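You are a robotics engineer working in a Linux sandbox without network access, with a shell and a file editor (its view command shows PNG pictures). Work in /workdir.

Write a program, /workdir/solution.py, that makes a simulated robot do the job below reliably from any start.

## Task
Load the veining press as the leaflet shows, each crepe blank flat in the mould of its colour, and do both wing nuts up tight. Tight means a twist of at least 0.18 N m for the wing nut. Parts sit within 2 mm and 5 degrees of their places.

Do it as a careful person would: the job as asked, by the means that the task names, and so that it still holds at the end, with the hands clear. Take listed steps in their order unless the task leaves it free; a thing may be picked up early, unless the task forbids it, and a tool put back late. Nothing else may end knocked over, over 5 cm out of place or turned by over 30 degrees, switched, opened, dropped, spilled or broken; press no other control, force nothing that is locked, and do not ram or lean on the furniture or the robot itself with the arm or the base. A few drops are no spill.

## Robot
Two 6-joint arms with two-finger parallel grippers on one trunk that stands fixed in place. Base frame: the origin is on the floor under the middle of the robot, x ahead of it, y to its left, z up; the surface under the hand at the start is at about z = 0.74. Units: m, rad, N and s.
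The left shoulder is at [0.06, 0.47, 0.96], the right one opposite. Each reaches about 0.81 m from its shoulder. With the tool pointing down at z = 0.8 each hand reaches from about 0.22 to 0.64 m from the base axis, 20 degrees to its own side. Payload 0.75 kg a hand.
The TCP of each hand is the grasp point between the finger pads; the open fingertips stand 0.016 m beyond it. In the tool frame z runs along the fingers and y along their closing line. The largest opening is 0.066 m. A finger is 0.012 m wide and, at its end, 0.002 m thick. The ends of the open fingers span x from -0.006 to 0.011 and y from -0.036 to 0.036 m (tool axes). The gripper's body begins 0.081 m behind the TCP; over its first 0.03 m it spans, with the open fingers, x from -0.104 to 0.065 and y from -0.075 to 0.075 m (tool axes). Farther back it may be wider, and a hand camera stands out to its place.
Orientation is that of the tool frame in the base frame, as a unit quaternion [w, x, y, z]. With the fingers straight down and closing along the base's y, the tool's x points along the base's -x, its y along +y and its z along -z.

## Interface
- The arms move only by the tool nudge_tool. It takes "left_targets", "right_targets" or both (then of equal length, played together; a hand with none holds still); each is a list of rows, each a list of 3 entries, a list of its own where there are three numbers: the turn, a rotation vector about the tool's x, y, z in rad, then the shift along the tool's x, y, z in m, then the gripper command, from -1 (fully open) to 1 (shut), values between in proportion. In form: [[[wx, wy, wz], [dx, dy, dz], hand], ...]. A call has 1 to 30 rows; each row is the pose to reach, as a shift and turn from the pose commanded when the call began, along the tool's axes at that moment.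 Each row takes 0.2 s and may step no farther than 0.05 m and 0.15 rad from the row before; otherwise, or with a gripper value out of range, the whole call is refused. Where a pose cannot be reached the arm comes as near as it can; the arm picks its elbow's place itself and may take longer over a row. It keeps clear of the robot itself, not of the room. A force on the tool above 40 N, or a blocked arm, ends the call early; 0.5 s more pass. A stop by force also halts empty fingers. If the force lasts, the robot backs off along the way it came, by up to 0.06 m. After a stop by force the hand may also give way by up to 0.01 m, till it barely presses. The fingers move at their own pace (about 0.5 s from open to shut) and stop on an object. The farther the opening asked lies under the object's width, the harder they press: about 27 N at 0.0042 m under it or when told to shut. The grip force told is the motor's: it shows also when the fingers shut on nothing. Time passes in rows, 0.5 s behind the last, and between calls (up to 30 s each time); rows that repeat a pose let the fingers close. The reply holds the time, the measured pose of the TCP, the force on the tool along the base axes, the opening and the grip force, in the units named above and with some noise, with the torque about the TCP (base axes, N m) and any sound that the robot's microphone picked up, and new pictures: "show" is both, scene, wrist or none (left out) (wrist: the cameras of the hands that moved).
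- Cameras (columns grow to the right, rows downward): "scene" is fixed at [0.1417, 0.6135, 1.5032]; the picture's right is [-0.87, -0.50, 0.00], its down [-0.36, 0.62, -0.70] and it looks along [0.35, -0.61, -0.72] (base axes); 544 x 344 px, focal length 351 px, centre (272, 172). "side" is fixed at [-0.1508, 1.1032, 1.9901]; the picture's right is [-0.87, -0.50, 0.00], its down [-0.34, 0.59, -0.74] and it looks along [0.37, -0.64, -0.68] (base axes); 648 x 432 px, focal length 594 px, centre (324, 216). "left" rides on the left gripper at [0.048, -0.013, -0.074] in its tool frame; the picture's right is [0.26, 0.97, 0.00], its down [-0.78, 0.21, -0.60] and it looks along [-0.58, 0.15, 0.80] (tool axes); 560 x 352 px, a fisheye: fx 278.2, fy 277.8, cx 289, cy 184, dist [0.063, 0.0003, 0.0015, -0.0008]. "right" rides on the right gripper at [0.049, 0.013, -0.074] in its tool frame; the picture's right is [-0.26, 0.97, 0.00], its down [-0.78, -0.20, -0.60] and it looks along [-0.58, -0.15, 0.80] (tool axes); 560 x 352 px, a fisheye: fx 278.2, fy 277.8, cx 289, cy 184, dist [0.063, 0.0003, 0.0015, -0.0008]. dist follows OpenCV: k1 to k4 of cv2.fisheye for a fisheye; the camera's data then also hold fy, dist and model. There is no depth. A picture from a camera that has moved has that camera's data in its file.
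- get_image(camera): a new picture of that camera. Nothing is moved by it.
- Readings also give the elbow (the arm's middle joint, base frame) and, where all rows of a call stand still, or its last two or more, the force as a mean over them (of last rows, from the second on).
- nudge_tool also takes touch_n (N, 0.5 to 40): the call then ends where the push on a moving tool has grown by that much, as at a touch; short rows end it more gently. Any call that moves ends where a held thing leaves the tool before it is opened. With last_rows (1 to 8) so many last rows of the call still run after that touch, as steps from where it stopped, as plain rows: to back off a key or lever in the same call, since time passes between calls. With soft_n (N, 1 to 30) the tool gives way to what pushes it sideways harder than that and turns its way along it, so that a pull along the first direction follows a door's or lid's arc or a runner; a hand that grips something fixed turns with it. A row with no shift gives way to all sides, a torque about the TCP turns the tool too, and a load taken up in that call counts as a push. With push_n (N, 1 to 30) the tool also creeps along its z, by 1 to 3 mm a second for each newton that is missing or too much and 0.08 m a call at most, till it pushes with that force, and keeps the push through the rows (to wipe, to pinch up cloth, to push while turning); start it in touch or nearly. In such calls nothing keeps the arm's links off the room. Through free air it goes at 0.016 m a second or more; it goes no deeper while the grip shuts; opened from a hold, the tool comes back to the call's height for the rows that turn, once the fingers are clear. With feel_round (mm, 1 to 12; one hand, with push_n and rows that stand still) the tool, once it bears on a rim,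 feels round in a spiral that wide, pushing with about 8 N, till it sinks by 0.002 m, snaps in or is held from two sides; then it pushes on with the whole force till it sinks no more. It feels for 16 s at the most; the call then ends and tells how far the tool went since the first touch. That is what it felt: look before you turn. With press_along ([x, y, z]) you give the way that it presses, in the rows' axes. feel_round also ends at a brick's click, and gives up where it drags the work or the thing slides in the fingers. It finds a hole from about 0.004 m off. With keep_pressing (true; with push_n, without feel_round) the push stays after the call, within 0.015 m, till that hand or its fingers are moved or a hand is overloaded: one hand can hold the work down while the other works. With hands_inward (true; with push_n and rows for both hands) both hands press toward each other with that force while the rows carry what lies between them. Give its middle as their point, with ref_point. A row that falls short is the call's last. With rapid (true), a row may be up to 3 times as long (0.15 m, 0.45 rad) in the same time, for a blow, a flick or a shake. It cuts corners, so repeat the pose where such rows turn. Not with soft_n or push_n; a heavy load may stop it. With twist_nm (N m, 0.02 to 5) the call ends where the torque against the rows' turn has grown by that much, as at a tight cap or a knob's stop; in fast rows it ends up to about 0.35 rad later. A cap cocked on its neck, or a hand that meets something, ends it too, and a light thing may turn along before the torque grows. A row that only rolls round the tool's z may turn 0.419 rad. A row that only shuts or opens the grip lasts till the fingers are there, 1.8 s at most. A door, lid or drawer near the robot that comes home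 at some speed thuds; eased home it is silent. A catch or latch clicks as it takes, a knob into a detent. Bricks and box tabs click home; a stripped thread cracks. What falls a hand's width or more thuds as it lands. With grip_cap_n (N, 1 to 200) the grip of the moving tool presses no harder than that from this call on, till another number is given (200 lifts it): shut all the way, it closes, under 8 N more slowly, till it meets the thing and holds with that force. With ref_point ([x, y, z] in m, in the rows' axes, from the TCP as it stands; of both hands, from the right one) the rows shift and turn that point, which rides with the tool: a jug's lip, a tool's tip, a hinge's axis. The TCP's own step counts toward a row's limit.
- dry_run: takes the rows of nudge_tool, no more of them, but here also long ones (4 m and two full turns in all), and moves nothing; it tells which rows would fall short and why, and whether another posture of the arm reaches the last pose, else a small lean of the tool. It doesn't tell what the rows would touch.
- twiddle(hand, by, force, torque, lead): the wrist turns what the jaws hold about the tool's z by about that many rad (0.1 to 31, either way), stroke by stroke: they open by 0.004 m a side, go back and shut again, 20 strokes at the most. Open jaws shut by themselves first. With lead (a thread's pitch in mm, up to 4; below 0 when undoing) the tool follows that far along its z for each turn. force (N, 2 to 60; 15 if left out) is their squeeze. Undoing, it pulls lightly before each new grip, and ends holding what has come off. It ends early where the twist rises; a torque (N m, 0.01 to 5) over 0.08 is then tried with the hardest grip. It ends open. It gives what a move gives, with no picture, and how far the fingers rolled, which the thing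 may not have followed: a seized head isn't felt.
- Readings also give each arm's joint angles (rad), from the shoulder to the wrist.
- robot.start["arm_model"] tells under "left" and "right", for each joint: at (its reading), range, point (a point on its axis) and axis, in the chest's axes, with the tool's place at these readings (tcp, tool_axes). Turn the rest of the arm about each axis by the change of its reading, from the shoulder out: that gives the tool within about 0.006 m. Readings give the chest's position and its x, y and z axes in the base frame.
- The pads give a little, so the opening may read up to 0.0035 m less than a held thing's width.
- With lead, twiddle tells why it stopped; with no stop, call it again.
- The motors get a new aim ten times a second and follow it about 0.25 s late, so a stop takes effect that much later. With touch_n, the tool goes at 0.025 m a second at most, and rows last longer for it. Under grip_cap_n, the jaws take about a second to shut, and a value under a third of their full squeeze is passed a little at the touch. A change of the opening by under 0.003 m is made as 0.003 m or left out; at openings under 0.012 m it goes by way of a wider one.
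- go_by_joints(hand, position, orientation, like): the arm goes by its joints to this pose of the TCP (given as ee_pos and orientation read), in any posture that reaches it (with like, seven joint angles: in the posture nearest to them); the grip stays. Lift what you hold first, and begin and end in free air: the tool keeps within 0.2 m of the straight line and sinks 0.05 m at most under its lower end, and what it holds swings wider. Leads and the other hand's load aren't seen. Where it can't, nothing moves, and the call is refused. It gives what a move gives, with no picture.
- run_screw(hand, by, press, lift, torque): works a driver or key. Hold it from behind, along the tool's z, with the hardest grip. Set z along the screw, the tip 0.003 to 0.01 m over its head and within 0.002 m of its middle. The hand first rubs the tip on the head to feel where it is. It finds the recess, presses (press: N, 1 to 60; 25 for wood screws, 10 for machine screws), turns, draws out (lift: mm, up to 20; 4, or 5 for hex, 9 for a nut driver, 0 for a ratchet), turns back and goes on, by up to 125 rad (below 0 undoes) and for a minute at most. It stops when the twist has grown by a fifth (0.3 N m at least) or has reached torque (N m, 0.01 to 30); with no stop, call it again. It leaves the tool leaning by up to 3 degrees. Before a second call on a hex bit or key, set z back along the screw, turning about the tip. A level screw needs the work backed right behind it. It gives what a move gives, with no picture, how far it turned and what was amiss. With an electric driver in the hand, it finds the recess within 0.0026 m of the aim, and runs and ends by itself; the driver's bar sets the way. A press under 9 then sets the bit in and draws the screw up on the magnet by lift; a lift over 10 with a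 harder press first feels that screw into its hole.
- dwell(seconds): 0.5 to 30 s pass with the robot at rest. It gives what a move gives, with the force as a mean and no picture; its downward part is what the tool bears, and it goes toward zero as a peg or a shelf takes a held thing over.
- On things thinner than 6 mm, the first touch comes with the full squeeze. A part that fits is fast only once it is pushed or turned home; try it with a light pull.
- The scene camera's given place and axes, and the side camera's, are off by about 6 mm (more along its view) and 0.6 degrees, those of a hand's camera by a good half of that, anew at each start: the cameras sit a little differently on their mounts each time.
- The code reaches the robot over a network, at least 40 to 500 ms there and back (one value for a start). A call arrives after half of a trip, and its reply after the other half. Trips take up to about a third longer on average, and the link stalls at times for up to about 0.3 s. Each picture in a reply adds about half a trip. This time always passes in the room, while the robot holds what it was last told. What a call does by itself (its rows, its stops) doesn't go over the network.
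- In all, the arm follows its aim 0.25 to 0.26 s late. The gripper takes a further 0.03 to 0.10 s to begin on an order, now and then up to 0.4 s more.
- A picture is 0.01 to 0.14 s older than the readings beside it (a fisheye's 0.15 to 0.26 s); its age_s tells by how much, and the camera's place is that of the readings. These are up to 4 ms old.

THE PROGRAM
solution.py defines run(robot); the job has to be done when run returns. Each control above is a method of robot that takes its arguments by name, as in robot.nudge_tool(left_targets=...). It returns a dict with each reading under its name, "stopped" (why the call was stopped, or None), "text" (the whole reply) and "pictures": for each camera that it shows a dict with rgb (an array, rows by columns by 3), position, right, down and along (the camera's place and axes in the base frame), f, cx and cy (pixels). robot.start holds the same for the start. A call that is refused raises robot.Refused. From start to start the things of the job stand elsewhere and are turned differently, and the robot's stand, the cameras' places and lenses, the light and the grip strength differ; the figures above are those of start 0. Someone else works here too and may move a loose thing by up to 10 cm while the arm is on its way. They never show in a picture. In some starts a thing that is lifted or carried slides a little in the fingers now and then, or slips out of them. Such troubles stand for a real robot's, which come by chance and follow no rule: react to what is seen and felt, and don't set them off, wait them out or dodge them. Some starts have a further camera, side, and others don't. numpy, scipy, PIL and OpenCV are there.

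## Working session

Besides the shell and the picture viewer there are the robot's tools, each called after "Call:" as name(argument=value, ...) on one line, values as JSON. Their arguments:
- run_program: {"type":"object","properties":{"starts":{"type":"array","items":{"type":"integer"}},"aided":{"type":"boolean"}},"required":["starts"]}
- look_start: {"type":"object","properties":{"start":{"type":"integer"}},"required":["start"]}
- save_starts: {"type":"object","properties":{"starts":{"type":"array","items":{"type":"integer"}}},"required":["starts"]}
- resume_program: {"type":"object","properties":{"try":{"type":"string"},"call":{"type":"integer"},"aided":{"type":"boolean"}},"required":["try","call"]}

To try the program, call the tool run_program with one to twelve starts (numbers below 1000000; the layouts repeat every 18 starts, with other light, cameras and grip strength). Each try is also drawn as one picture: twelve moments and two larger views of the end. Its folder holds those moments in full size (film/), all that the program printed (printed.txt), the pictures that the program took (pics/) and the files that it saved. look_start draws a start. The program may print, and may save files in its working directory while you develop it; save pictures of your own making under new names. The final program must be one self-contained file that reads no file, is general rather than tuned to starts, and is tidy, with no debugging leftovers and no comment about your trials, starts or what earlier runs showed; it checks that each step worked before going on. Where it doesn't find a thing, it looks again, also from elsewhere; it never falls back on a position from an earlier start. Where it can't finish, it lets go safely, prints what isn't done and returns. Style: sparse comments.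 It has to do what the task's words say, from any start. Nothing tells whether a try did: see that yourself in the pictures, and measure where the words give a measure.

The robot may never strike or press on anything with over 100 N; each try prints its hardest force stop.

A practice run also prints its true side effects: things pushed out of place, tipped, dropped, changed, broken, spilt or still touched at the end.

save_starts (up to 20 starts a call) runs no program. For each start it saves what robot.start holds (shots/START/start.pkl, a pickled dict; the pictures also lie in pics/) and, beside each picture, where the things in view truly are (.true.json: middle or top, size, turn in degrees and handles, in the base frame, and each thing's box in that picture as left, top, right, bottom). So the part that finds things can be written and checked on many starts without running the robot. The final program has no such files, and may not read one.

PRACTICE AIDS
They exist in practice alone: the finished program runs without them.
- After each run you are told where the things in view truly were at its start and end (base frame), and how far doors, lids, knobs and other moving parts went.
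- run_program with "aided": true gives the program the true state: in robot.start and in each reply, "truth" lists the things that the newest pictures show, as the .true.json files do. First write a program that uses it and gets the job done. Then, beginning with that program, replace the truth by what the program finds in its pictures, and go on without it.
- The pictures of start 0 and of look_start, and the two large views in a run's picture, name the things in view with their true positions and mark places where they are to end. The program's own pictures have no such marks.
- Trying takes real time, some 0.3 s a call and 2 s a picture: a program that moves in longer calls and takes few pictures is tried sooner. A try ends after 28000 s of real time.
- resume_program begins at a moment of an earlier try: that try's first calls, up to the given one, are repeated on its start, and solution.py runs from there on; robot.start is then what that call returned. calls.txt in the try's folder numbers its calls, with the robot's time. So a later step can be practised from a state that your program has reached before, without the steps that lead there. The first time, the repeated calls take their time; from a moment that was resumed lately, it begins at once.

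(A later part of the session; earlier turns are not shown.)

```bash
cd /workdir; cat src/p1_base.py src/p2_arm.py
```

```text
"""Loads the veining press in the leaflet's order and does both wing nuts up tight."""
import contextlib
import functools
import itertools

import cv2
import numpy as np
from scipy.spatial.transform import Rotation

TABLE = 0.74
BOARD_TOP = TABLE + 0.018
X, Y, Z = np.eye(3)


class Trouble(Exception):
    """A step did not work."""


class NotFound(Trouble):
    """A thing was not seen anywhere."""


# ---------------------------------------------------------------- geometry

def turn(vector):
    vector = np.asarray(vector, float)
    angle = np.sqrt(vector @ vector)
    if angle < 1e-12:
        return np.eye(3)
    x, y, z = vector / angle
    k = np.array([[0, -z, y], [z, 0, -x], [-y, x, 0]])
    return np.eye(3) + np.sin(angle) * k + (1 - np.cos(angle)) * k @ k


def rotvec(matrix):
    return Rotation.from_matrix(matrix[:3, :3]).as_rotvec()


def frame(position=(0, 0, 0), axes=np.eye(3)):
    pose = np.eye(4)
    pose[:3, :3], pose[:3, 3] = axes, position
    return pose


def flat(x, y, z, yaw):
    return frame((x, y, z), turn(yaw * Z))


def twist(vector):
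    return frame(vector[:3], turn(vector[3:6]))


def inverse(pose):
    return frame(-pose[:3, 3] @ pose[:3, :3], pose[:3, :3].T)


def apply(pose, points):
    return np.asarray(points, float) @ pose[:3, :3].T + pose[:3, 3]


def shifted(pose, shift):
    return frame(pose[:3, 3] + shift, pose[:3, :3])


def turned(pose, vector, about):
    """The pose after a turn about a point, both given in the base frame."""
    r = turn(vector)
    return frame(about + r @ (pose[:3, 3] - about), r @ pose[:3, :3])


def nudged(pose, change, axes):
    """The pose after a shift along some axes and a turn about them."""
    return shifted(turned(pose, axes @ change[3:], pose[:3, 3]), axes @ change[:3])


def blend(start, end, part):
    axes = start[:3, :3] @ turn(part * rotvec(inverse(start) @ end))
    return frame(start[:3, 3] + part * (end[:3, 3] - start[:3, 3]), axes)


def apart(a, b):
    """Distance and angle between two poses."""
    return np.linalg.norm(a[:3, 3] - b[:3, 3]), np.linalg.norm(rotvec(inverse(a) @ b))


def yaw_of(pose):
    return np.arctan2(pose[1, 0], pose[0, 0])


def tilt_of(pose):
    return np.arccos(np.clip(pose[2, 2], -1, 1))


def heading(angle):
    return np.array([np.cos(angle), np.sin(angle), 0])


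def unit(vector):
    return vector / np.linalg.norm(vector, axis=-1, keepdims=True)


def cheapest_first(options):
    return [option for _, option in sorted(options, key=lambda option: option[0])]


def wrap(angle, period=2 * np.pi):
    return (angle + period / 2) % period - period / 2


def pointing(yaw, pitch=0.0, slope=0.0):
    """Axes of a tool that points down with its camera looking along yaw.

    Pitch swings the fingertips forward about the closing line, slope swings them to the left.
    """
    return turn(yaw * Z) @ turn(slope * X) @ turn(-pitch * Y) @ np.diag([-1.0, 1, -1])


# ---------------------------------------------------------------- arm model

UPPER_ARM, FOREARM, HAND, KINK = 0.30585, 0.3, 0.19974, 0.19595
FINGERTIP, WIDEST, STRETCH = 0.016, 0.066, 0.597
LOWEST = np.array([-2.9, -1.7, 0.46, -2.9, 0.12, -2.98])
HIGHEST = np.array([2.9, 1.205, 2.9, 2.9, 2.13, 2.98])
SAG = np.array([0, 2.9, 2.2, 3.0, 3.0, 0]) * 1e-3
FRICTION = np.array([5.5, 1.5, 3.0, 4.5, 5.0, 6.0]) * 1e-3
FRICTION_PER_LOAD = np.array([0, 1.5, 1.2, 1.5, 1.5, 0]) * 1e-3
JOG_SCATTER = np.array([1.2, 1.5, 1.8, 1.2, 1.2, 1.2]) * 1e-3

# What is calibrated: joint zeros, the camera's seat, its lens, and the arm's mount.
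JOINTS, CAMERA, LENS, MOUNT = slice(0, 6), slice(6, 12), slice(12, 15), slice(15, 21)
ERROR_SPREAD = np.r_[0.002, 0.02, 0.02, 0.04, 0.04, 0.06, [0.004] * 3, [0.007] * 3,
                     2.5, 2.5, 0.005, 1e-6, 1e-6, 0.003, 0.01, 0.01, 1e-6]


def chain(shoulder, q):
    """Points on the joints' axes, the axes, and the pose of the TCP."""
    waist = turn(q[0] * Z)
    elbow = shoulder + UPPER_ARM * (waist @ turn((q[1] + KINK) * Y))[:, 2]
    forearm = waist @ turn((q[1] + q[2]) * Y)
    wrist = elbow + FOREARM * forearm[:, 2]
    rolled = forearm @ turn(q[3] * Z)
    tool = rolled @ turn(q[4] * Y) @ turn(q[5] * Z)
    points = np.array([shoulder, shoulder, elbow, wrist, wrist, wrist])
    axes = np.array([Z, waist[:, 1], waist[:, 1], forearm[:, 2], rolled[:, 1], tool[:, 2]])
    return points, axes, frame(wrist + HAND * tool[:, 2], tool)


def forward(shoulder, q):
    return chain(shoulder, q)[2]


def jacobian(shoulder, q, point):
    points, axes, _ = chain(shoulder, q)
    return np.vstack([np.cross(axes, point - points).T, axes.T])


def solve_joints(shoulder, pose):
    wrist = pose[:3, 3] - HAND * pose[:3, 2] - shoulder
    cosine = (wrist @ wrist - UPPER_ARM ** 2 - FOREARM ** 2) / (2 * UPPER_ARM * FOREARM)
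    bend = np.arccos(np.clip(cosine, -1, 1))
    waist = np.arctan2(wrist[1], wrist[0])
    lift = (np.arctan2(np.hypot(wrist[0], wrist[1]), wrist[2]) - KINK
            - np.arctan2(FOREARM * np.sin(bend), UPPER_ARM + FOREARM * np.cos(bend)))
    m = (turn(waist * Z) @ turn((lift + bend + KINK) * Y)).T @ pose[:3, :3]
    return np.array([waist, lift, bend + KINK, np.arctan2(m[1, 2], m[0, 2]),
                     np.arccos(np.clip(m[2, 2], -1, 1)), np.arctan2(m[2, 1], -m[2, 0])])


def gravity_load(shoulder, q):
    points, axes, tool = chain(shoulder, q)
    hand = points[3] + 0.09 * tool[:3, 2] - 0.015 * tool[:3, 0]
    load = np.zeros(6)
    for centre, mass, joints in ((points[1:3].mean(0), 0.8, 2), (points[2:4].mean(0), 0.7, 3), (hand, 0.9, 6)):
        load[:joints] += (axes * np.cross(centre - points, -9.81 * mass * Z)).sum(1)[:joints]
    return load


class Arm:
    """One arm, steered joint by joint so that sag, friction and joint offsets can be made up for."""

    def __init__(self, robot, side):
        self.robot, self.side = robot, side
        self.sign = 1 if side == "left" else -1
        self.shoulder = np.array([0.06, 0.47 * self.sign, 0.96])
        self.joint_signs = np.array([-1, 1, 1, -1, 1, -1]) if side == "left" else np.ones(6)
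        self.errors = np.zeros(len(ERROR_SPREAD))
        self.groups = []
        self.table_tones = None
        self.trim = np.zeros(6)
        self.width, self.pressing = WIDEST, 0
        self.read(robot.start)
        self.goal, self.aim = self.q.copy(), self.q.copy()
        self.seat = inverse(self.pose) @ camera_of(robot.start["pictures"][side])
        self.view = None
        self.held, self.pinched = None, 0.0

    def read(self, reply):
        self.reply = reply
        w, x, y, z = reply[self.side + "_orientation"]
        told = frame(reply[self.side + "_ee_pos"], Rotation.from_quat([x, y, z, w]).as_matrix())
        q = np.delete(reply[self.side + "_joint angles"], 2) * self.joint_signs
        pose = forward(self.shoulder, q)
        weights = np.repeat([1 / 0.00006, 1 / 0.0006], 3)
        miss = np.r_[told[:3, 3] - pose[:3, 3], rotvec(told @ inverse(pose))] * weights
        j = jacobian(self.shoulder, q, pose[:3, 3]) * weights[:, None]
        self.q = q + np.linalg.solve(j.T @ j + np.eye(6) / 0.0004 ** 2, j.T @ miss)
        self.opening = reply[self.side + "_opening"]

    def mount(self, errors):
        foot = np.r_[self.shoulder[:2], TABLE]
        return frame(foot) @ twist(errors[MOUNT]) @ frame(-foot)

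    def swivel(self, angle):
        """Corrects the waist's zero. Returns the motion that this gives all that the arm has measured."""
        before = self.mount(self.errors)
        self.errors[MOUNT][3:] = rotvec(turn(angle * Z) @ before[:3, :3])
        motion = turned(np.eye(4), angle * Z, self.shoulder)
        for group in self.groups:
            group[0] = motion @ group[0]
        return motion

    def placed(self, q, errors=None):
        """Where the tool truly is at these readings."""
        errors = self.errors if errors is None else errors
        return self.mount(errors) @ forward(self.shoulder, q + errors[JOINTS])

    @property
    def pose(self):
        return self.placed(self.q)

    @property
    def target(self):
        return self.placed(self.goal)

    def joints(self, pose):
        return solve_joints(self.shoulder, inverse(self.mount(self.errors)) @ pose) - self.errors[JOINTS]

    def reaches(self, pose, margin=0.0):
        q = self.joints(pose)
        return all(np.all((LOWEST + margin < v) & (v < HIGHEST - margin)) for v in (q, q + self.errors[JOINTS]))

    def resting(self, q):
        """The aim that holds the joints here with no load on their friction."""
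        load = gravity_load(self.shoulder, q)
        if self.pressing:
            load += self.pressing * jacobian(self.shoulder, q, forward(self.shoulder, q)[:3, 3])[2]
        return q - SAG * load - self.trim

    def drag(self, q):
        return FRICTION + FRICTION_PER_LOAD * abs(gravity_load(self.shoulder, q))

    def send(self, aims, **options):
        """Plays joint aims as rows. Returns False if the robot ended a call early."""
        steps = []
        for aim in aims:
            last = steps[-1] if steps else self.aim
            distance, angle = apart(forward(self.shoulder, last), forward(self.shoulder, aim))
            count = int(max(distance / 0.044, angle / 0.135)) + 1
            steps += [last + (aim - last) * (k + 1) / count for k in range(count)]
        for first in range(0, len(steps), 30):
            part = steps[first:first + 30]
            origin = inverse(forward(self.shoulder, self.aim))
            moves = [origin @ forward(self.shoulder, aim) for aim in part]
            if not self.call([(rotvec(m), m[:3, 3]) for m in moves], part[-1], **options):
                return False
        return True

    def call(self, moves, aim, **options):
        grip = float(np.clip(1 - 2 * self.width / WIDEST, -1, 1))
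        rows = [[[float(v) for v in spin], [float(v) for v in shift], grip] for spin, shift in moves]
        self.read(self.robot.nudge_tool(**{self.side + "_targets": rows}, **options))
        self.aim = aim
        if self.reply["stopped"] or "out of reach" in self.reply["text"]:
            self.goal, self.aim = self.q.copy(), self.resting(self.q)
            return False
        return True

    def follow(self, path, ease=True, **options):
        """Runs through joint readings, each aim set ahead against the friction, and eases off at the end."""
        aims = []
        for q in path:
            aims.append(self.resting(q) + self.drag(q) * np.clip((q - self.goal) / 3e-4, -1, 1))
            self.goal = q
        return self.send(aims + [self.resting(self.goal)] * ease, **options)

    def between(self, start, end):
        """Joint readings along a straight line."""
        distance, angle = apart(start, end)
        count = int(max(distance / 0.01, angle / 0.05)) + 1
        return [self.joints(blend(start, end, (k + 1) / count)) for k in range(count)]

    def run_through(self, path, step=0.04, **options):
        """Follows a path at so much a row, starting and ending gently."""
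        path = np.array([self.goal] + list(path))
        poses = [forward(self.shoulder, q) for q in path]
        lengths = np.cumsum([0] + [max(d, a * 0.32) + 1e-7 for d, a in map(apart, poses, poses[1:])])
        for count in range(1, 400):
            rows = np.arange(1, count + 1)
            speeds = np.minimum(step, np.minimum(0.012 * rows, 0.003 * rows[::-1] ** 1.6))
            if speeds.sum() >= lengths[-1]:
                break
        marks = np.cumsum(speeds) * lengths[-1] / speeds.sum()
        return self.follow(np.array([np.interp(marks, lengths, joint) for joint in path.T]).T, **options)

    def line(self, pose, step=0.04, **options):
        if not self.reaches(pose, -0.02):
            raise Trouble(f"the {self.side} arm does not reach")
        return self.run_through(self.between(self.target, pose), step, **options)

    def settle(self, pose, within=0.001, points=((0, 0, FINGERTIP),), tries=8, height=0.5):
        """Jogs the joints, the wrist's rather than the others, till some points of the tool are at their places."""
        gain, last, weights = np.array([1, 1.25, 1, 1, 1, 1]), np.zeros(6), np.array([1, 1, height])
        for left in range(tries, -1, -1):
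            now = apply(self.pose, points)
            off, askew = (apply(pose, points) - now) * weights, rotvec(pose @ inverse(self.pose))
            if np.linalg.norm(off, axis=1).max() < within and np.linalg.norm(askew) < 0.02 or not left:
                break
            slopes = [jacobian(self.shoulder, self.q, point) for point in now]
            rows = np.vstack([j[:3] * weights[:, None] for j in slopes] + [0.03 * slopes[0][3:]])
            wanted, options = np.r_[off.ravel(), 0.03 * askew], []
            for chosen in itertools.product((0, 1), repeat=6):
                used = rows * chosen
                step = np.linalg.solve(used.T @ used + 1e-5 * np.eye(6), used.T @ wanted)
                options.append((np.sum((rows @ step - wanted) ** 2) + np.sum((used * JOG_SCATTER) ** 2), step))
            step = cheapest_first(options)[0]
            way = np.sign(step)
            gain, last = gain + 0.15 * (way * last > 0) - 0.1 * (way * last < 0), way
            goal = self.q + step
            if not self.send([self.resting(goal) + gain * way * self.drag(goal), self.resting(goal)]):
                break
            self.trim += 0.1 * abs(way) * np.clip(self.q - goal, -0.005, 0.005)
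        self.goal = self.q.copy()
        return np.linalg.norm(off, axis=1).max()

    def push(self, force):
        """Presses straight down on what the tool touches; with no force, stops pressing."""
        self.goal, self.pressing = self.q.copy(), force
        self.send([(self.aim + self.resting(self.q)) / 2, self.resting(self.q)])

    def roll(self, angle, step=0.3, **options):
        """Turns the last joint alone. Returns False if that was stopped."""
        count = int(abs(angle) / step) + 1
        self.goal = self.goal + angle * np.eye(6)[5]
        moves = [(angle * (k + 1) / count * Z, 0 * Z) for k in range(count)]
        return self.call(moves, self.aim + angle * np.eye(6)[5], **options)

    @property
    def torque(self):
        """What resists a clockwise turn of the downward tool."""
        return self.reply[self.side + "_torque"][2]

    def grip(self, width, force=200):
        self.width, self.view = width, None
        return self.send([self.aim] * 2, grip_cap_n=force)

    def look(self):
        """A picture taken while the arm stood still."""
        for _ in range(4):
            before = self.pose
            self.send([self.aim], show="wrist")
            distance, angle = apart(before, self.pose)
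            if distance < 0.0004 and angle < 0.0015:
                break
        self.view = View(self.reply["pictures"][self.side], self)
        return self.view

    def resync(self):
        """Makes the robot's commanded pose known again. Only for free air."""
        aim = self.resting(self.q)
        pose = forward(self.shoulder, aim)
        x, y, z, w = Rotation.from_matrix(pose[:3, :3]).as_quat()
        like = np.insert(aim * self.joint_signs, 2, 0)
        self.read(self.robot.go_by_joints(hand=self.side, position=pose[:3, 3].tolist(),
                                          orientation=[float(v) for v in (w, x, y, z)], like=like.tolist()))
        self.goal, self.aim = self.q.copy(), aim
```

```bash
cd /workdir; cat src/p3_vision.py
```

```text
# ---------------------------------------------------------------- pictures

# Redness and yellowness beyond the table's, from log ratios of the channels: lowest and highest of each.
COLOURS = {
    "green": ((-1.0, -0.38), (-0.15, 0.7)),
    "pink": ((0.12, 0.6), (-0.75, -0.22)),
    "blue": ((-0.6, -0.2), (-0.8, -0.3)),
    "lime": ((-3.0, -0.7), (0.9, 6.0)),
    "magenta": ((0.8, 5.0), (-2.5, -0.45)),
    "orange": ((0.02, 0.17), (-0.12, 0.45)),
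    "pale": ((-0.1, -0.022), (-0.17, 0.07)),
    "steel": ((-0.2, 0.05), (-0.55, -0.17)),
    "brass": ((-0.8, 0.2), (0.36, 6.0)),
    "gleam": ((-0.4, -0.11), (-0.12, 0.6)),
}
SHINY = ("steel", "brass")


def sample(image, pixels):
    shape, row = pixels.shape[:-1], pixels.reshape(-1, 2).astype(np.float32)
    grid = np.pad(row, ((0, -len(row) % 512), (0, 0))).reshape(-1, 512, 2)
    values = cv2.remap(image, grid[..., 0], grid[..., 1], cv2.INTER_LINEAR, borderMode=cv2.BORDER_CONSTANT)
    return values.reshape((-1,) + image.shape[2:])[:len(row)].reshape(shape + image.shape[2:])


def camera_of(picture):
    u, _, v = np.linalg.svd(np.array([picture["right"], picture["down"], picture["along"]], float).T)
    return frame(picture["position"], u @ v)


class View:
    """A picture from a hand camera. Its place follows the arm's calibration."""

    def __init__(self, picture, arm):
        self.arm, self.q = arm, arm.q.copy()
        self.focal = np.array([picture["f"], picture.get("fy", picture["f"])])
        self.centre = np.array([picture["cx"], picture["cy"]], float)
        self.bend = np.array(picture["dist"], float)
        rgb = np.asarray(picture["rgb"], np.float32)
        logs = np.log(cv2.GaussianBlur(rgb, (0, 0), 1.0) + 4)
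        tones = np.dstack([logs[..., 0] - logs[..., 1], logs[..., 1] - logs[..., 2], logs.max(2)])
        if arm.table_tones is None:
            wood = (tones[..., 2] > 4.2) & (tones[..., 0] > 0.04) & (tones[..., 1] > 0.15)
            arm.table_tones = np.median(tones[wood], 0)
        self.tones = tones - arm.table_tones
        self.tones[..., 0] -= 0.3 * self.tones[..., 1]
        self.clear, self.glaring = self.not_fingers(), rgb[..., :2].min(2) > 235
        red_green, green_blue, brightness = arm.table_tones
        white = np.exp(brightness - np.cumsum([0, red_green - 0.17, green_blue - 0.32]))
        self.image = cv2.GaussianBlur(rgb, (0, 0), 0.7) / white.astype(np.float32)
        self.tints = 2 * (self.image - self.image.mean(2, keepdims=True))

    def not_fingers(self):
        dark = (self.tones[..., 2] < -0.85).astype(np.uint8)
        _, labels = cv2.connectedComponents(dark)
        thick = cv2.erode((self.tones[..., 2] < -1.2).astype(np.uint8), np.ones((19, 19), np.uint8)) > 0
        fingers = np.isin(labels, np.unique(labels[thick])) & (dark > 0)
        clear = cv2.erode(1 - fingers.astype(np.float32), np.ones((7, 7), np.uint8))
        clear[:3], clear[-3:], clear[:, :3], clear[:, -3:] = 0, 0, 0, 0
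        return clear

    def hand(self, errors=None):
        return self.arm.placed(self.q, errors)

    def place(self, errors=None):
        errors = self.arm.errors if errors is None else errors
        return self.hand(errors) @ self.arm.seat @ twist(errors[CAMERA])

    def pixels(self, local, errors=None):
        """Where points, given in the camera's frame, lie in the picture."""
        lens = (self.arm.errors if errors is None else errors)[LENS]
        radius = np.maximum(np.hypot(local[..., 0], local[..., 1]), 1e-9)
        angle = np.minimum(np.arctan2(radius, local[..., 2]), 1.5)
        bent = angle * np.polyval(np.r_[self.bend[::-1], 1], angle ** 2)
        return self.centre + lens[:2] + self.focal * (1 + lens[2]) * local[..., :2] * (bent / radius)[..., None]

    def project(self, points):
        return self.pixels(apply(inverse(self.place()), points))

    def sight(self, pixel):
        """The direction in which a pixel looks."""
        lens = self.arm.errors[LENS]
        flat_offset = (pixel - self.centre - lens[:2]) / (self.focal * (1 + lens[2])) + 1e-9
        angle = bent = np.linalg.norm(flat_offset)
        for _ in range(6):
            angle = bent / np.polyval(np.r_[self.bend[::-1], 1], angle ** 2)
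        return self.place()[:3, :3] @ np.r_[np.sin(angle) * flat_offset / bent, np.cos(angle)]

    def sees(self, points):
        return sample(self.clear, self.project(points)) > 0.99

    def paint(self, points, clear):
        """Marks the part of the picture that some points span as in sight or as hidden."""
        hull = cv2.convexHull(np.round(self.project(points)).astype(np.int32))
        cv2.fillConvexPoly(self.clear, hull, clear)
        cv2.polylines(self.clear, [hull], True, clear, 9)

    def likeness(self, colour):
        """From 0 to 1 for each pixel."""
        result = np.clip((self.tones[..., 2] + 1.3) / 0.3, 0, 1)
        for channel, (low, high) in enumerate(COLOURS[colour]):
            value, blur = self.tones[..., channel], 0.1 * min(high - low, 1.5)
            result = result * np.clip(np.minimum(value - low, high - value) / (2 * blur) + 0.5, 0, 1)
        return result.astype(np.float32)

    def edges_near(self, edges, pose, reach, image):
        """Finds the picture's edge across each edge point: pixels, normals, and which were seen and found."""
        relative = inverse(self.place()) @ pose
        at = self.pixels(apply(relative, edges[:, :3]))
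        along = unit(self.pixels(apply(relative, edges[:, :3] + 1e-4 * edges[:, 3:])) - at + 1e-9)
        across = along[:, ::-1] * [1, -1]
        steps = np.arange(-reach - 1, reach + 1.01, 0.5)
        profile = sum(sample(image, (at + k * along)[:, None] + steps[:, None] * across[:, None]) for k in (-1, 0, 1))
        slope = np.linalg.norm(profile[:, 2:] - profile[:, :-2], axis=2) / 3
        steps, rows = steps[1:-1], np.arange(len(at))
        peak = np.pad((slope[:, 1:-1] >= slope[:, :-2]) & (slope[:, 1:-1] >= slope[:, 2:]), ((0, 0), (1, 1)))
        best = np.argmax((peak * slope * np.exp(-0.5 * (steps / reach) ** 2))[:, 1:-1], 1) + 1
        before, top, after = (slope[rows, best + k] for k in (-1, 0, 1))
        offset = steps[best] + 0.25 * np.clip((before - after) / np.minimum(before - 2 * top + after, -1e-6), -2, 2)
        found = at + offset[:, None] * across
        seen = (sample(self.clear, at) > 0.99) & (sample(self.clear, found) > 0.99)
        return found, across, seen, seen & peak[rows, best] & (top > 0.02)


# ---------------------------------------------------------------- shapes

STUD_SPACING, STUD_RADIUS, STUD_TIP, STUD_HEIGHT = 0.132, 0.0039, 0.0031, 0.096
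BASE, PLATE, POCKET = 0.022, 0.014, 0.004
STUDS = np.array([[STUD_SPACING / 2, 0, 0], [-STUD_SPACING / 2, 0, 0]])


def rim(corners, z, step=0.003):
    """Points and tangents along a closed outline."""
    parts = []
    for start, end in zip(corners, np.roll(corners, -1, 0)):
        count = max(int(np.linalg.norm(end - start) / step), 1)
        points = start + (end - start) * ((np.arange(count) + 0.5) / count)[:, None]
        parts.append(np.c_[points, np.full(count, z), np.tile(unit(end - start), (count, 1)), np.zeros(count)])
    return np.vstack(parts)


def rectangle(length, width):
    return np.array([[1, 1], [-1, 1], [-1, -1], [1, -1]]) * [length / 2, width / 2]


def circle(radius, x=0.0, count=24):
    angles = np.arange(count) * 2 * np.pi / count
    return np.c_[x + radius * np.cos(angles), radius * np.sin(angles)]


def leaf(length, width):
    """A blank's outline. It lies a little behind the middle of the wire."""
    x = np.linspace(-1, 1, 15)[:-1]
    half = np.c_[x * length / 2, (1 - x ** 2) * width / 2]
    return np.vstack([half, -half]) - [0.0009, 0]


class Shape:
    """A flat-topped thing. Its frame lies in the middle of its underside, with x along it."""

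    def __init__(self, name, colour, outline, height, marks=(), period=np.pi):
        self.name, self.colour, self.outline, self.height, self.period = name, colour, outline, height, period
        self.length, self.width = np.ptp(outline, axis=0)
        self.rims = np.vstack([rim(corners, height) for corners in (outline, *marks)])
        grid = np.mgrid[-1:1:25j, -1:1:9j].reshape(2, -1).T * [self.length / 2, self.width / 2] * 0.85
        inside = [cv2.pointPolygonTest((1e3 * outline).astype(np.float32), tuple(1.1e3 * p), False) > 0 for p in grid]
        self.face = np.c_[grid[inside], np.full(sum(inside), height)]
        self.hull = np.vstack([rim(outline, z, 0.01)[:, :3] for z in (0, height)])
        self.lumps, self.holes = [self.hull], np.array([np.r_[mark.mean(0), 0] for mark in marks])

    def edges(self, eye):
        return self.rims


class Studs:
    """The steel parts of the press's studs over a stack, and the washers on them if there are any."""
    name, colour, period = "studs", "steel", np.pi

    def __init__(self, stack, feet=STUDS, washers=False):
        self.feet, self.stack, self.washers = feet, stack, washers
        self.heights = np.arange(max(stack + 0.005, 0.066), STUD_HEIGHT - 0.003, 0.0007)[:, None]

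    def edges(self, eye):
        parts = []
        for stud in self.feet:
            sight = (eye - stud) * [1, 1, 0]
            angle = np.arccos(min(STUD_RADIUS / np.linalg.norm(sight), 1))
            for side in (1, -1):
                foot = stud + STUD_RADIUS * turn(side * angle * Z) @ unit(sight)
                parts.append(np.c_[foot + self.heights * Z, np.tile(Z, (len(self.heights), 1))])
            top = rim(circle(STUD_TIP, stud[0], 32), STUD_HEIGHT)
            parts.append(top[unit(top[:, :2] - stud[:2]) @ unit(sight[:2]) < (0.6 if self.washers else -0.4)])
            if self.washers:
                parts.append(rim(circle(0.012, stud[0], 32), self.stack + 0.003))
        return np.vstack(parts)


HOLES = [circle(0.0045, x) for x in STUDS[:, 0]]
LEAF_MOULD = Shape("leaf mould", "green", rectangle(0.16, 0.05), PLATE, HOLES)
PETAL_MOULD = Shape("petal mould", "pink", rectangle(0.16, 0.05), PLATE, HOLES)
COVER_MOULD = Shape("cover mould", "blue", rectangle(0.16, 0.05), PLATE, HOLES)
PRESSURE_PLATE = Shape("pressure plate", "orange", rectangle(0.176, 0.052), PLATE, HOLES)
MOULDS = [PETAL_MOULD, LEAF_MOULD, COVER_MOULD]
LEAF_BLANK = Shape("leaf blank", "lime", leaf(0.084, 0.03), 0.0018)
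PETAL_BLANK = Shape("petal blank", "magenta", leaf(0.084, 0.03), 0.0018)
WASHERS = [Shape("washer", "steel", circle(0.012, count=40), 0.003, [circle(0.0044)], period=0) for _ in STUDS]
BOARD = Shape("blank board", "pale", rectangle(0.21, 0.27), 0.018)
PRESS = Shape("press base", "orange", rectangle(0.198, 0.088), BASE - 0.0013)

# Stands and pegs on the blank board: x, y, length, width, top.
BOARD_FITTINGS = ([(x, y, size, size, 0.031) for x in (0.06, -0.06) for y, size in ((-0.1, 0.018), (-0.035, 0.007))]
                  + [(0, y, 0.062, 0.013, 0.026) for y in (0.035, 0.1)])
STANDS = np.array([[0, 0.1, 0.026], [0, 0.035, 0.026], [-0.06, -0.1, 0.026], [0.06, -0.1, 0.026]])
PEGS = np.array([[0.06, -0.035, 0.021], [-0.06, -0.035, 0.021]])
RACK_PARTS = [(0, 0, 0.2, 0.31, 0.018), (0.03, 0, 0.008, 0.3, 0.026), (-0.03, 0, 0.008, 0.3, 0.026)]


# ---------------------------------------------------------------- finding and measuring

def least_squares(misses, start, spread, scale, rounds=3, prior=None):
    """Robust Gauss-Newton; spread tells how far each unknown may be from its prior."""
    x = np.array(start, float)
    prior = x.copy() if prior is None else prior
    for _ in range(rounds):
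        miss = misses(x)
        slopes = np.stack([(misses(x + 1e-3 * step) - miss) / 1e-3 for step in np.diag(spread)], 1)
        weights = 1 / (scale ** 2 + miss ** 2) / 4
        normal = slopes.T @ (slopes * weights[:, None]) + np.eye(len(x))
        x -= spread * np.linalg.solve(normal, slopes.T @ (weights * miss) + (x - prior) / spread)
    return x


class Sighting:
    """The edges of one shape as found in one view."""

    def __init__(self, shape, pose, view, reach):
        self.shape, self.view = shape, view
        edges = shape.edges(apply(inverse(pose), view.place()[:3, 3]))
        image = view.tints if isinstance(shape, Studs) and not shape.washers else view.image
        found, across, seen, good = view.edges_near(edges, pose, reach, image)
        self.points, self.found, self.across = edges[good, :3], found[good], across[good]
        self.seen, self.total = seen.sum(), len(edges)

    def misses(self, relative, errors=None):
        return ((self.view.pixels(apply(relative, self.points), errors) - self.found) * self.across).sum(1)


LEVEL = np.array([0.02, 0.02, 1e-5, 1e-5, 1e-5, 0.2])
NEARLY_LEVEL = np.array([0.02, 0.02, 0.002, 0.015, 0.015, 0.2])
FREE = np.array([0.02, 0.02, 0.02, 0.1, 0.1, 0.2])
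TUMBLED = np.repeat([0.005, 0.2], 3)
IN_HAND = np.array([0.01, 0.005, 0.005, 0.05, 0.1, 0.05])


def fit(shape, pose, views, spread=LEVEL, reaches=(10, 6, 3, 2, 1.5), axes=np.eye(3)):
    """Moves the pose till the shape's edges lie on those in the views. The spread is along the axes.

    Returns it with the share of the edges in sight that match, and the share in sight.
    """
    x = np.zeros(6)
    eyes = [inverse(view.place()) for view in views]
    for reach in reaches:
        sightings = [Sighting(shape, nudged(pose, x, axes), view, reach) for view in views]

        def misses(change):
            now = nudged(pose, change, axes)
            return np.concatenate([s.misses(eye @ now) for s, eye in zip(sightings, eyes)])

        x = least_squares(misses, x, spread, 0.15 * reach, 2, np.zeros(6))
    seen = sum(s.seen for s in sightings)
    return nudged(pose, x, axes), (abs(misses(x)) < 0.8).sum() / max(seen, 10), seen / sum(s.total for s in sightings)


def like(pose, other, shape):
    """The same pose of a symmetric thing, turned to be nearest to another."""
    angle = yaw_of(inverse(pose) @ other)
    return pose @ flat(0, 0, 0, angle - wrap(angle, shape.period) if shape.period else angle)


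def coloured(shape, pose, view):
    """How much of the shape's top has its colour, as far as it is in sight."""
    points = apply(pose, shape.face)
    seen = view.sees(points)
    return sample(view.likeness(shape.colour), view.project(points))[seen].sum() / max(seen.sum(), 10)


def held_pose(shape, view, seat):
    """Where a held thing is, also if it has slid or tipped between the pads; None if it isn't seen there."""
    best, middle, axes = (0, None), np.array([0, 0, FINGERTIP - 0.005]), view.hand()[:3, :3]
    if shape.colour in SHINY:
        gap = view.arm.opening / 2 - 0.003
        view.paint(apply(view.hand(), list(itertools.product((-0.025, 0.025), (-gap, gap), (0.005, 0.03)))), 1)
        tipping = 0.01 if shape in NUTS else 1
        spread = IN_HAND * [1, 1, 0.01, tipping, tipping, 1]
        pose, matched, _ = fit(shape, view.hand() @ seat, [view], spread, (10, 6, 3, 2, 1.5), axes)
        best = matched + 0.15, pose
    spins = (0, 0.3, -0.3, 0.6, -0.6) if shape in NUTS else (0,)
    slides = itertools.product((0, 0.003, 0.007), (0, 0.004, -0.004), (0, 1, -1, 2, -2, 4, -4), spins)
    for down, along, tip, spin in sorted(slides, key=lambda s: abs(np.array(s)) @ [1, 1, 0.002, 0.01])[:100]:
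        if best[0] > (0.78 if shape in NUTS else 0.87):
            break
        guess = shifted(turned(seat, np.array([0, tip * 0.004 / shape.length, spin]), middle), (along, 0, down))
        pose, matched, seen = fit(shape, view.hand() @ guess, [view], IN_HAND, (6, 3, 2, 1.5), axes)
        if matched > best[0] and seen > 0.25 and (shape.colour in SHINY or coloured(shape, pose, view) > 0.5):
            best = matched, pose
    return best[1] if best[0] > 0.6 else None


def candidates(shape, view, near, radius, count=3):
    """Level poses within a radius of a point where the view shows a patch of the shape's size and colour."""
    cell = shape.length / 60 + 0.0004
    rim_width = max(0.008, 3 * cell)
    half = int((np.hypot(shape.length, shape.width) / 2 + rim_width) / cell) + 1
    steps = np.arange(-int(radius / cell) - half, int(radius / cell) + half + 1) * cell
    grid = np.dstack([*np.meshgrid(near[0] + steps, near[1] + steps), np.full((len(steps),) * 2, near[2])])
    pixels = view.project(grid + shape.height / 2 * Z)
    votes = (2 * sample(view.likeness(shape.colour), pixels) - 1) * (sample(view.clear, pixels) > 0.99)
    scores, yaws = [], np.arange(0, shape.period + 1e-6, np.pi / 40)
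    for yaw in yaws:
        inside = np.zeros((2 * half + 1,) * 2, np.uint8)
        corners = shape.outline @ turn(yaw * Z)[:2, :2].T / cell + half
        cv2.fillPoly(inside, [np.round(16 * corners).astype(np.int32)], 1, shift=4)
        around = (cv2.distanceTransform(1 - inside, cv2.DIST_L2, 3) <= rim_width / cell) - inside
        kernel = (inside / inside.sum() - 0.6 * around / around.sum()).astype(np.float32)
        scores.append(cv2.filter2D(votes.astype(np.float32), -1, kernel, borderType=cv2.BORDER_CONSTANT))
    best, which = np.max(scores, 0), np.argmax(scores, 0)
    best[(np.linalg.norm(grid - near, axis=2) > radius) | (best < cv2.dilate(best, np.ones((9, 9), np.uint8)))] = -1
    poses = []
    for _ in range(count):
        spot = np.unravel_index(np.argmax(best), best.shape)
        if best[spot] < 0.5:
            break
        poses.append(flat(*grid[spot], yaws[which[spot]]))
        best[np.linalg.norm(grid - grid[spot], axis=2) < 0.6 * shape.width] = -1
    return poses


def detect(shape, view, near, radius, spread=NEARLY_LEVEL):
    """Poses of the shape in one view, the most certain first."""
    results = []
    for guess in candidates(shape, view, near, radius):
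        away = unit((guess[:3, 3] - view.place()[:3, 3]) * [1, 1, 0])
        best = (0.5, None)
        for shift in (0 * away, away, -away, guess[:3, 0], -guess[:3, 0], guess[:3, 1], -guess[:3, 1]):
            start = shifted(guess, 0.5 * max(shape.height, 0.004) * shift)
            pose, matched, seen = fit(shape, start, [view], spread, (8, 5, 3, 2, 1.5))
            if matched > best[0] and seen > 0.4 and coloured(shape, pose, view) > 0.5:
                best = matched, pose
            if best[0] > 0.85:
                break
        if best[1] is not None:
            results.append((-best[0] - coloured(shape, best[1], view), best[1]))
    return cheapest_first(results)


def pose_in(shape, views, rough, spread=FREE):
    """The pose that several views show about at a rough one; None if there is none."""
    def better(best, guess):
        pose, matched, seen = fit(shape, guess, views, spread, (6, 3, 2, 1.5))
        good = matched > best[0] and seen > 0.4 and max(coloured(shape, pose, view) for view in views) > 0.5
        return (matched, pose) if good else best

    guesses = [like(pose, rough, shape) for view in views
               for pose in detect(shape, view, rough[:3, 3], 0.03, spread)[:2]]
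    matched, pose = functools.reduce(better, [rough] + guesses, (0.5, None))
    if shape.length > 0.1 and matched < 0.85:
        slid = [(rough if pose is None else pose) @ frame(step * 0.005 * X) for step in (1, -1, 2, -2, 3, -3)]
        matched, pose = functools.reduce(better, slid, (matched, pose))
    return pose


def pose_near(shape, view, rough):
    """The pose of a thing that has at most slid a little from a measured one; None if it isn't there."""
    spread = np.array([0.003, 0.003, 0.001 if shape.length > 0.1 else 1e-5, 0.003, 0.003, 0.03])
    pose, matched, _ = fit(shape, rough, [view], spread, (8, 5, 3, 2, 1.5))
    return pose if matched > 0.45 and (shape.colour in SHINY or coloured(shape, pose, view) > 0.5) else None


def bundle(arm, groups, scale):
    """Fits the arm's errors to groups [pose, sightings] of level things at rest."""
    size = len(ERROR_SPREAD)

    def level(k, x):
        dx, dy, dyaw = x[size + 3 * k:size + 3 * k + 3]
        return groups[k][0] @ flat(dx, dy, 0, dyaw)

    def misses(x):
        eyes = {view: inverse(view.place(x[:size])) for view in {s.view for _, group in groups for s in group}}
        return np.concatenate([s.misses(eyes[s.view] @ level(k, x), x[:size])
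                               for k, (_, group) in enumerate(groups) for s in group])

    spread = np.r_[ERROR_SPREAD, [0.05, 0.05, 0.3] * len(groups)]
    start = np.r_[arm.errors, np.zeros(3 * len(groups))]
    x = least_squares(misses, start, spread, scale, 3, start * (spread < 1e-5))
    for k, pose in enumerate([level(k, x) for k in range(len(groups))]):
        groups[k][0] = pose
    arm.errors = x[:size]


def calibrate(arm, views, things):
    """Calibrates from views of things, given as (shape, rough pose). Returns their poses; None if they disagree."""
    groups = []
    for shape, pose in things:
        found = [(view, detect(shape, view, pose[:3, 3], 0.07, NEARLY_LEVEL if arm.groups else FREE)) for view in views]
        group = [Sighting(shape, like(poses[0], pose, shape), view, 1.5) for view, poses in found if poses]
        groups.append([pose, group])
    if len({s.view for _, group in groups for s in group}) < 0.5 * len(views):
        return None
    before = arm.errors, [pose for pose, _ in arm.groups]
    for scale in (20, 4, 1):
        bundle(arm, arm.groups + groups, scale)
    for reach in (4, 2):
        for (shape, _), group in zip(things, groups):
            parts = [shape, Studs(BASE)] if shape is PRESS else [shape]
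            group[1] = [Sighting(part, group[0], view, reach) for part in parts for view in views]
        bundle(arm, arm.groups + groups, 0.15 * reach)
    misses = np.concatenate([s.misses(inverse(s.view.place()) @ pose) for pose, group in groups for s in group])
    if (abs(misses) < 0.8).sum() < 0.6 * sum(s.seen for _, group in groups for s in group):
        arm.errors = before[0]
        for group, pose in zip(arm.groups, before[1]):
            group[0] = pose
        return None
    arm.groups += groups
    for view in views:
        del view.tones, view.image, view.tints
    return [pose for pose, _ in groups]
```

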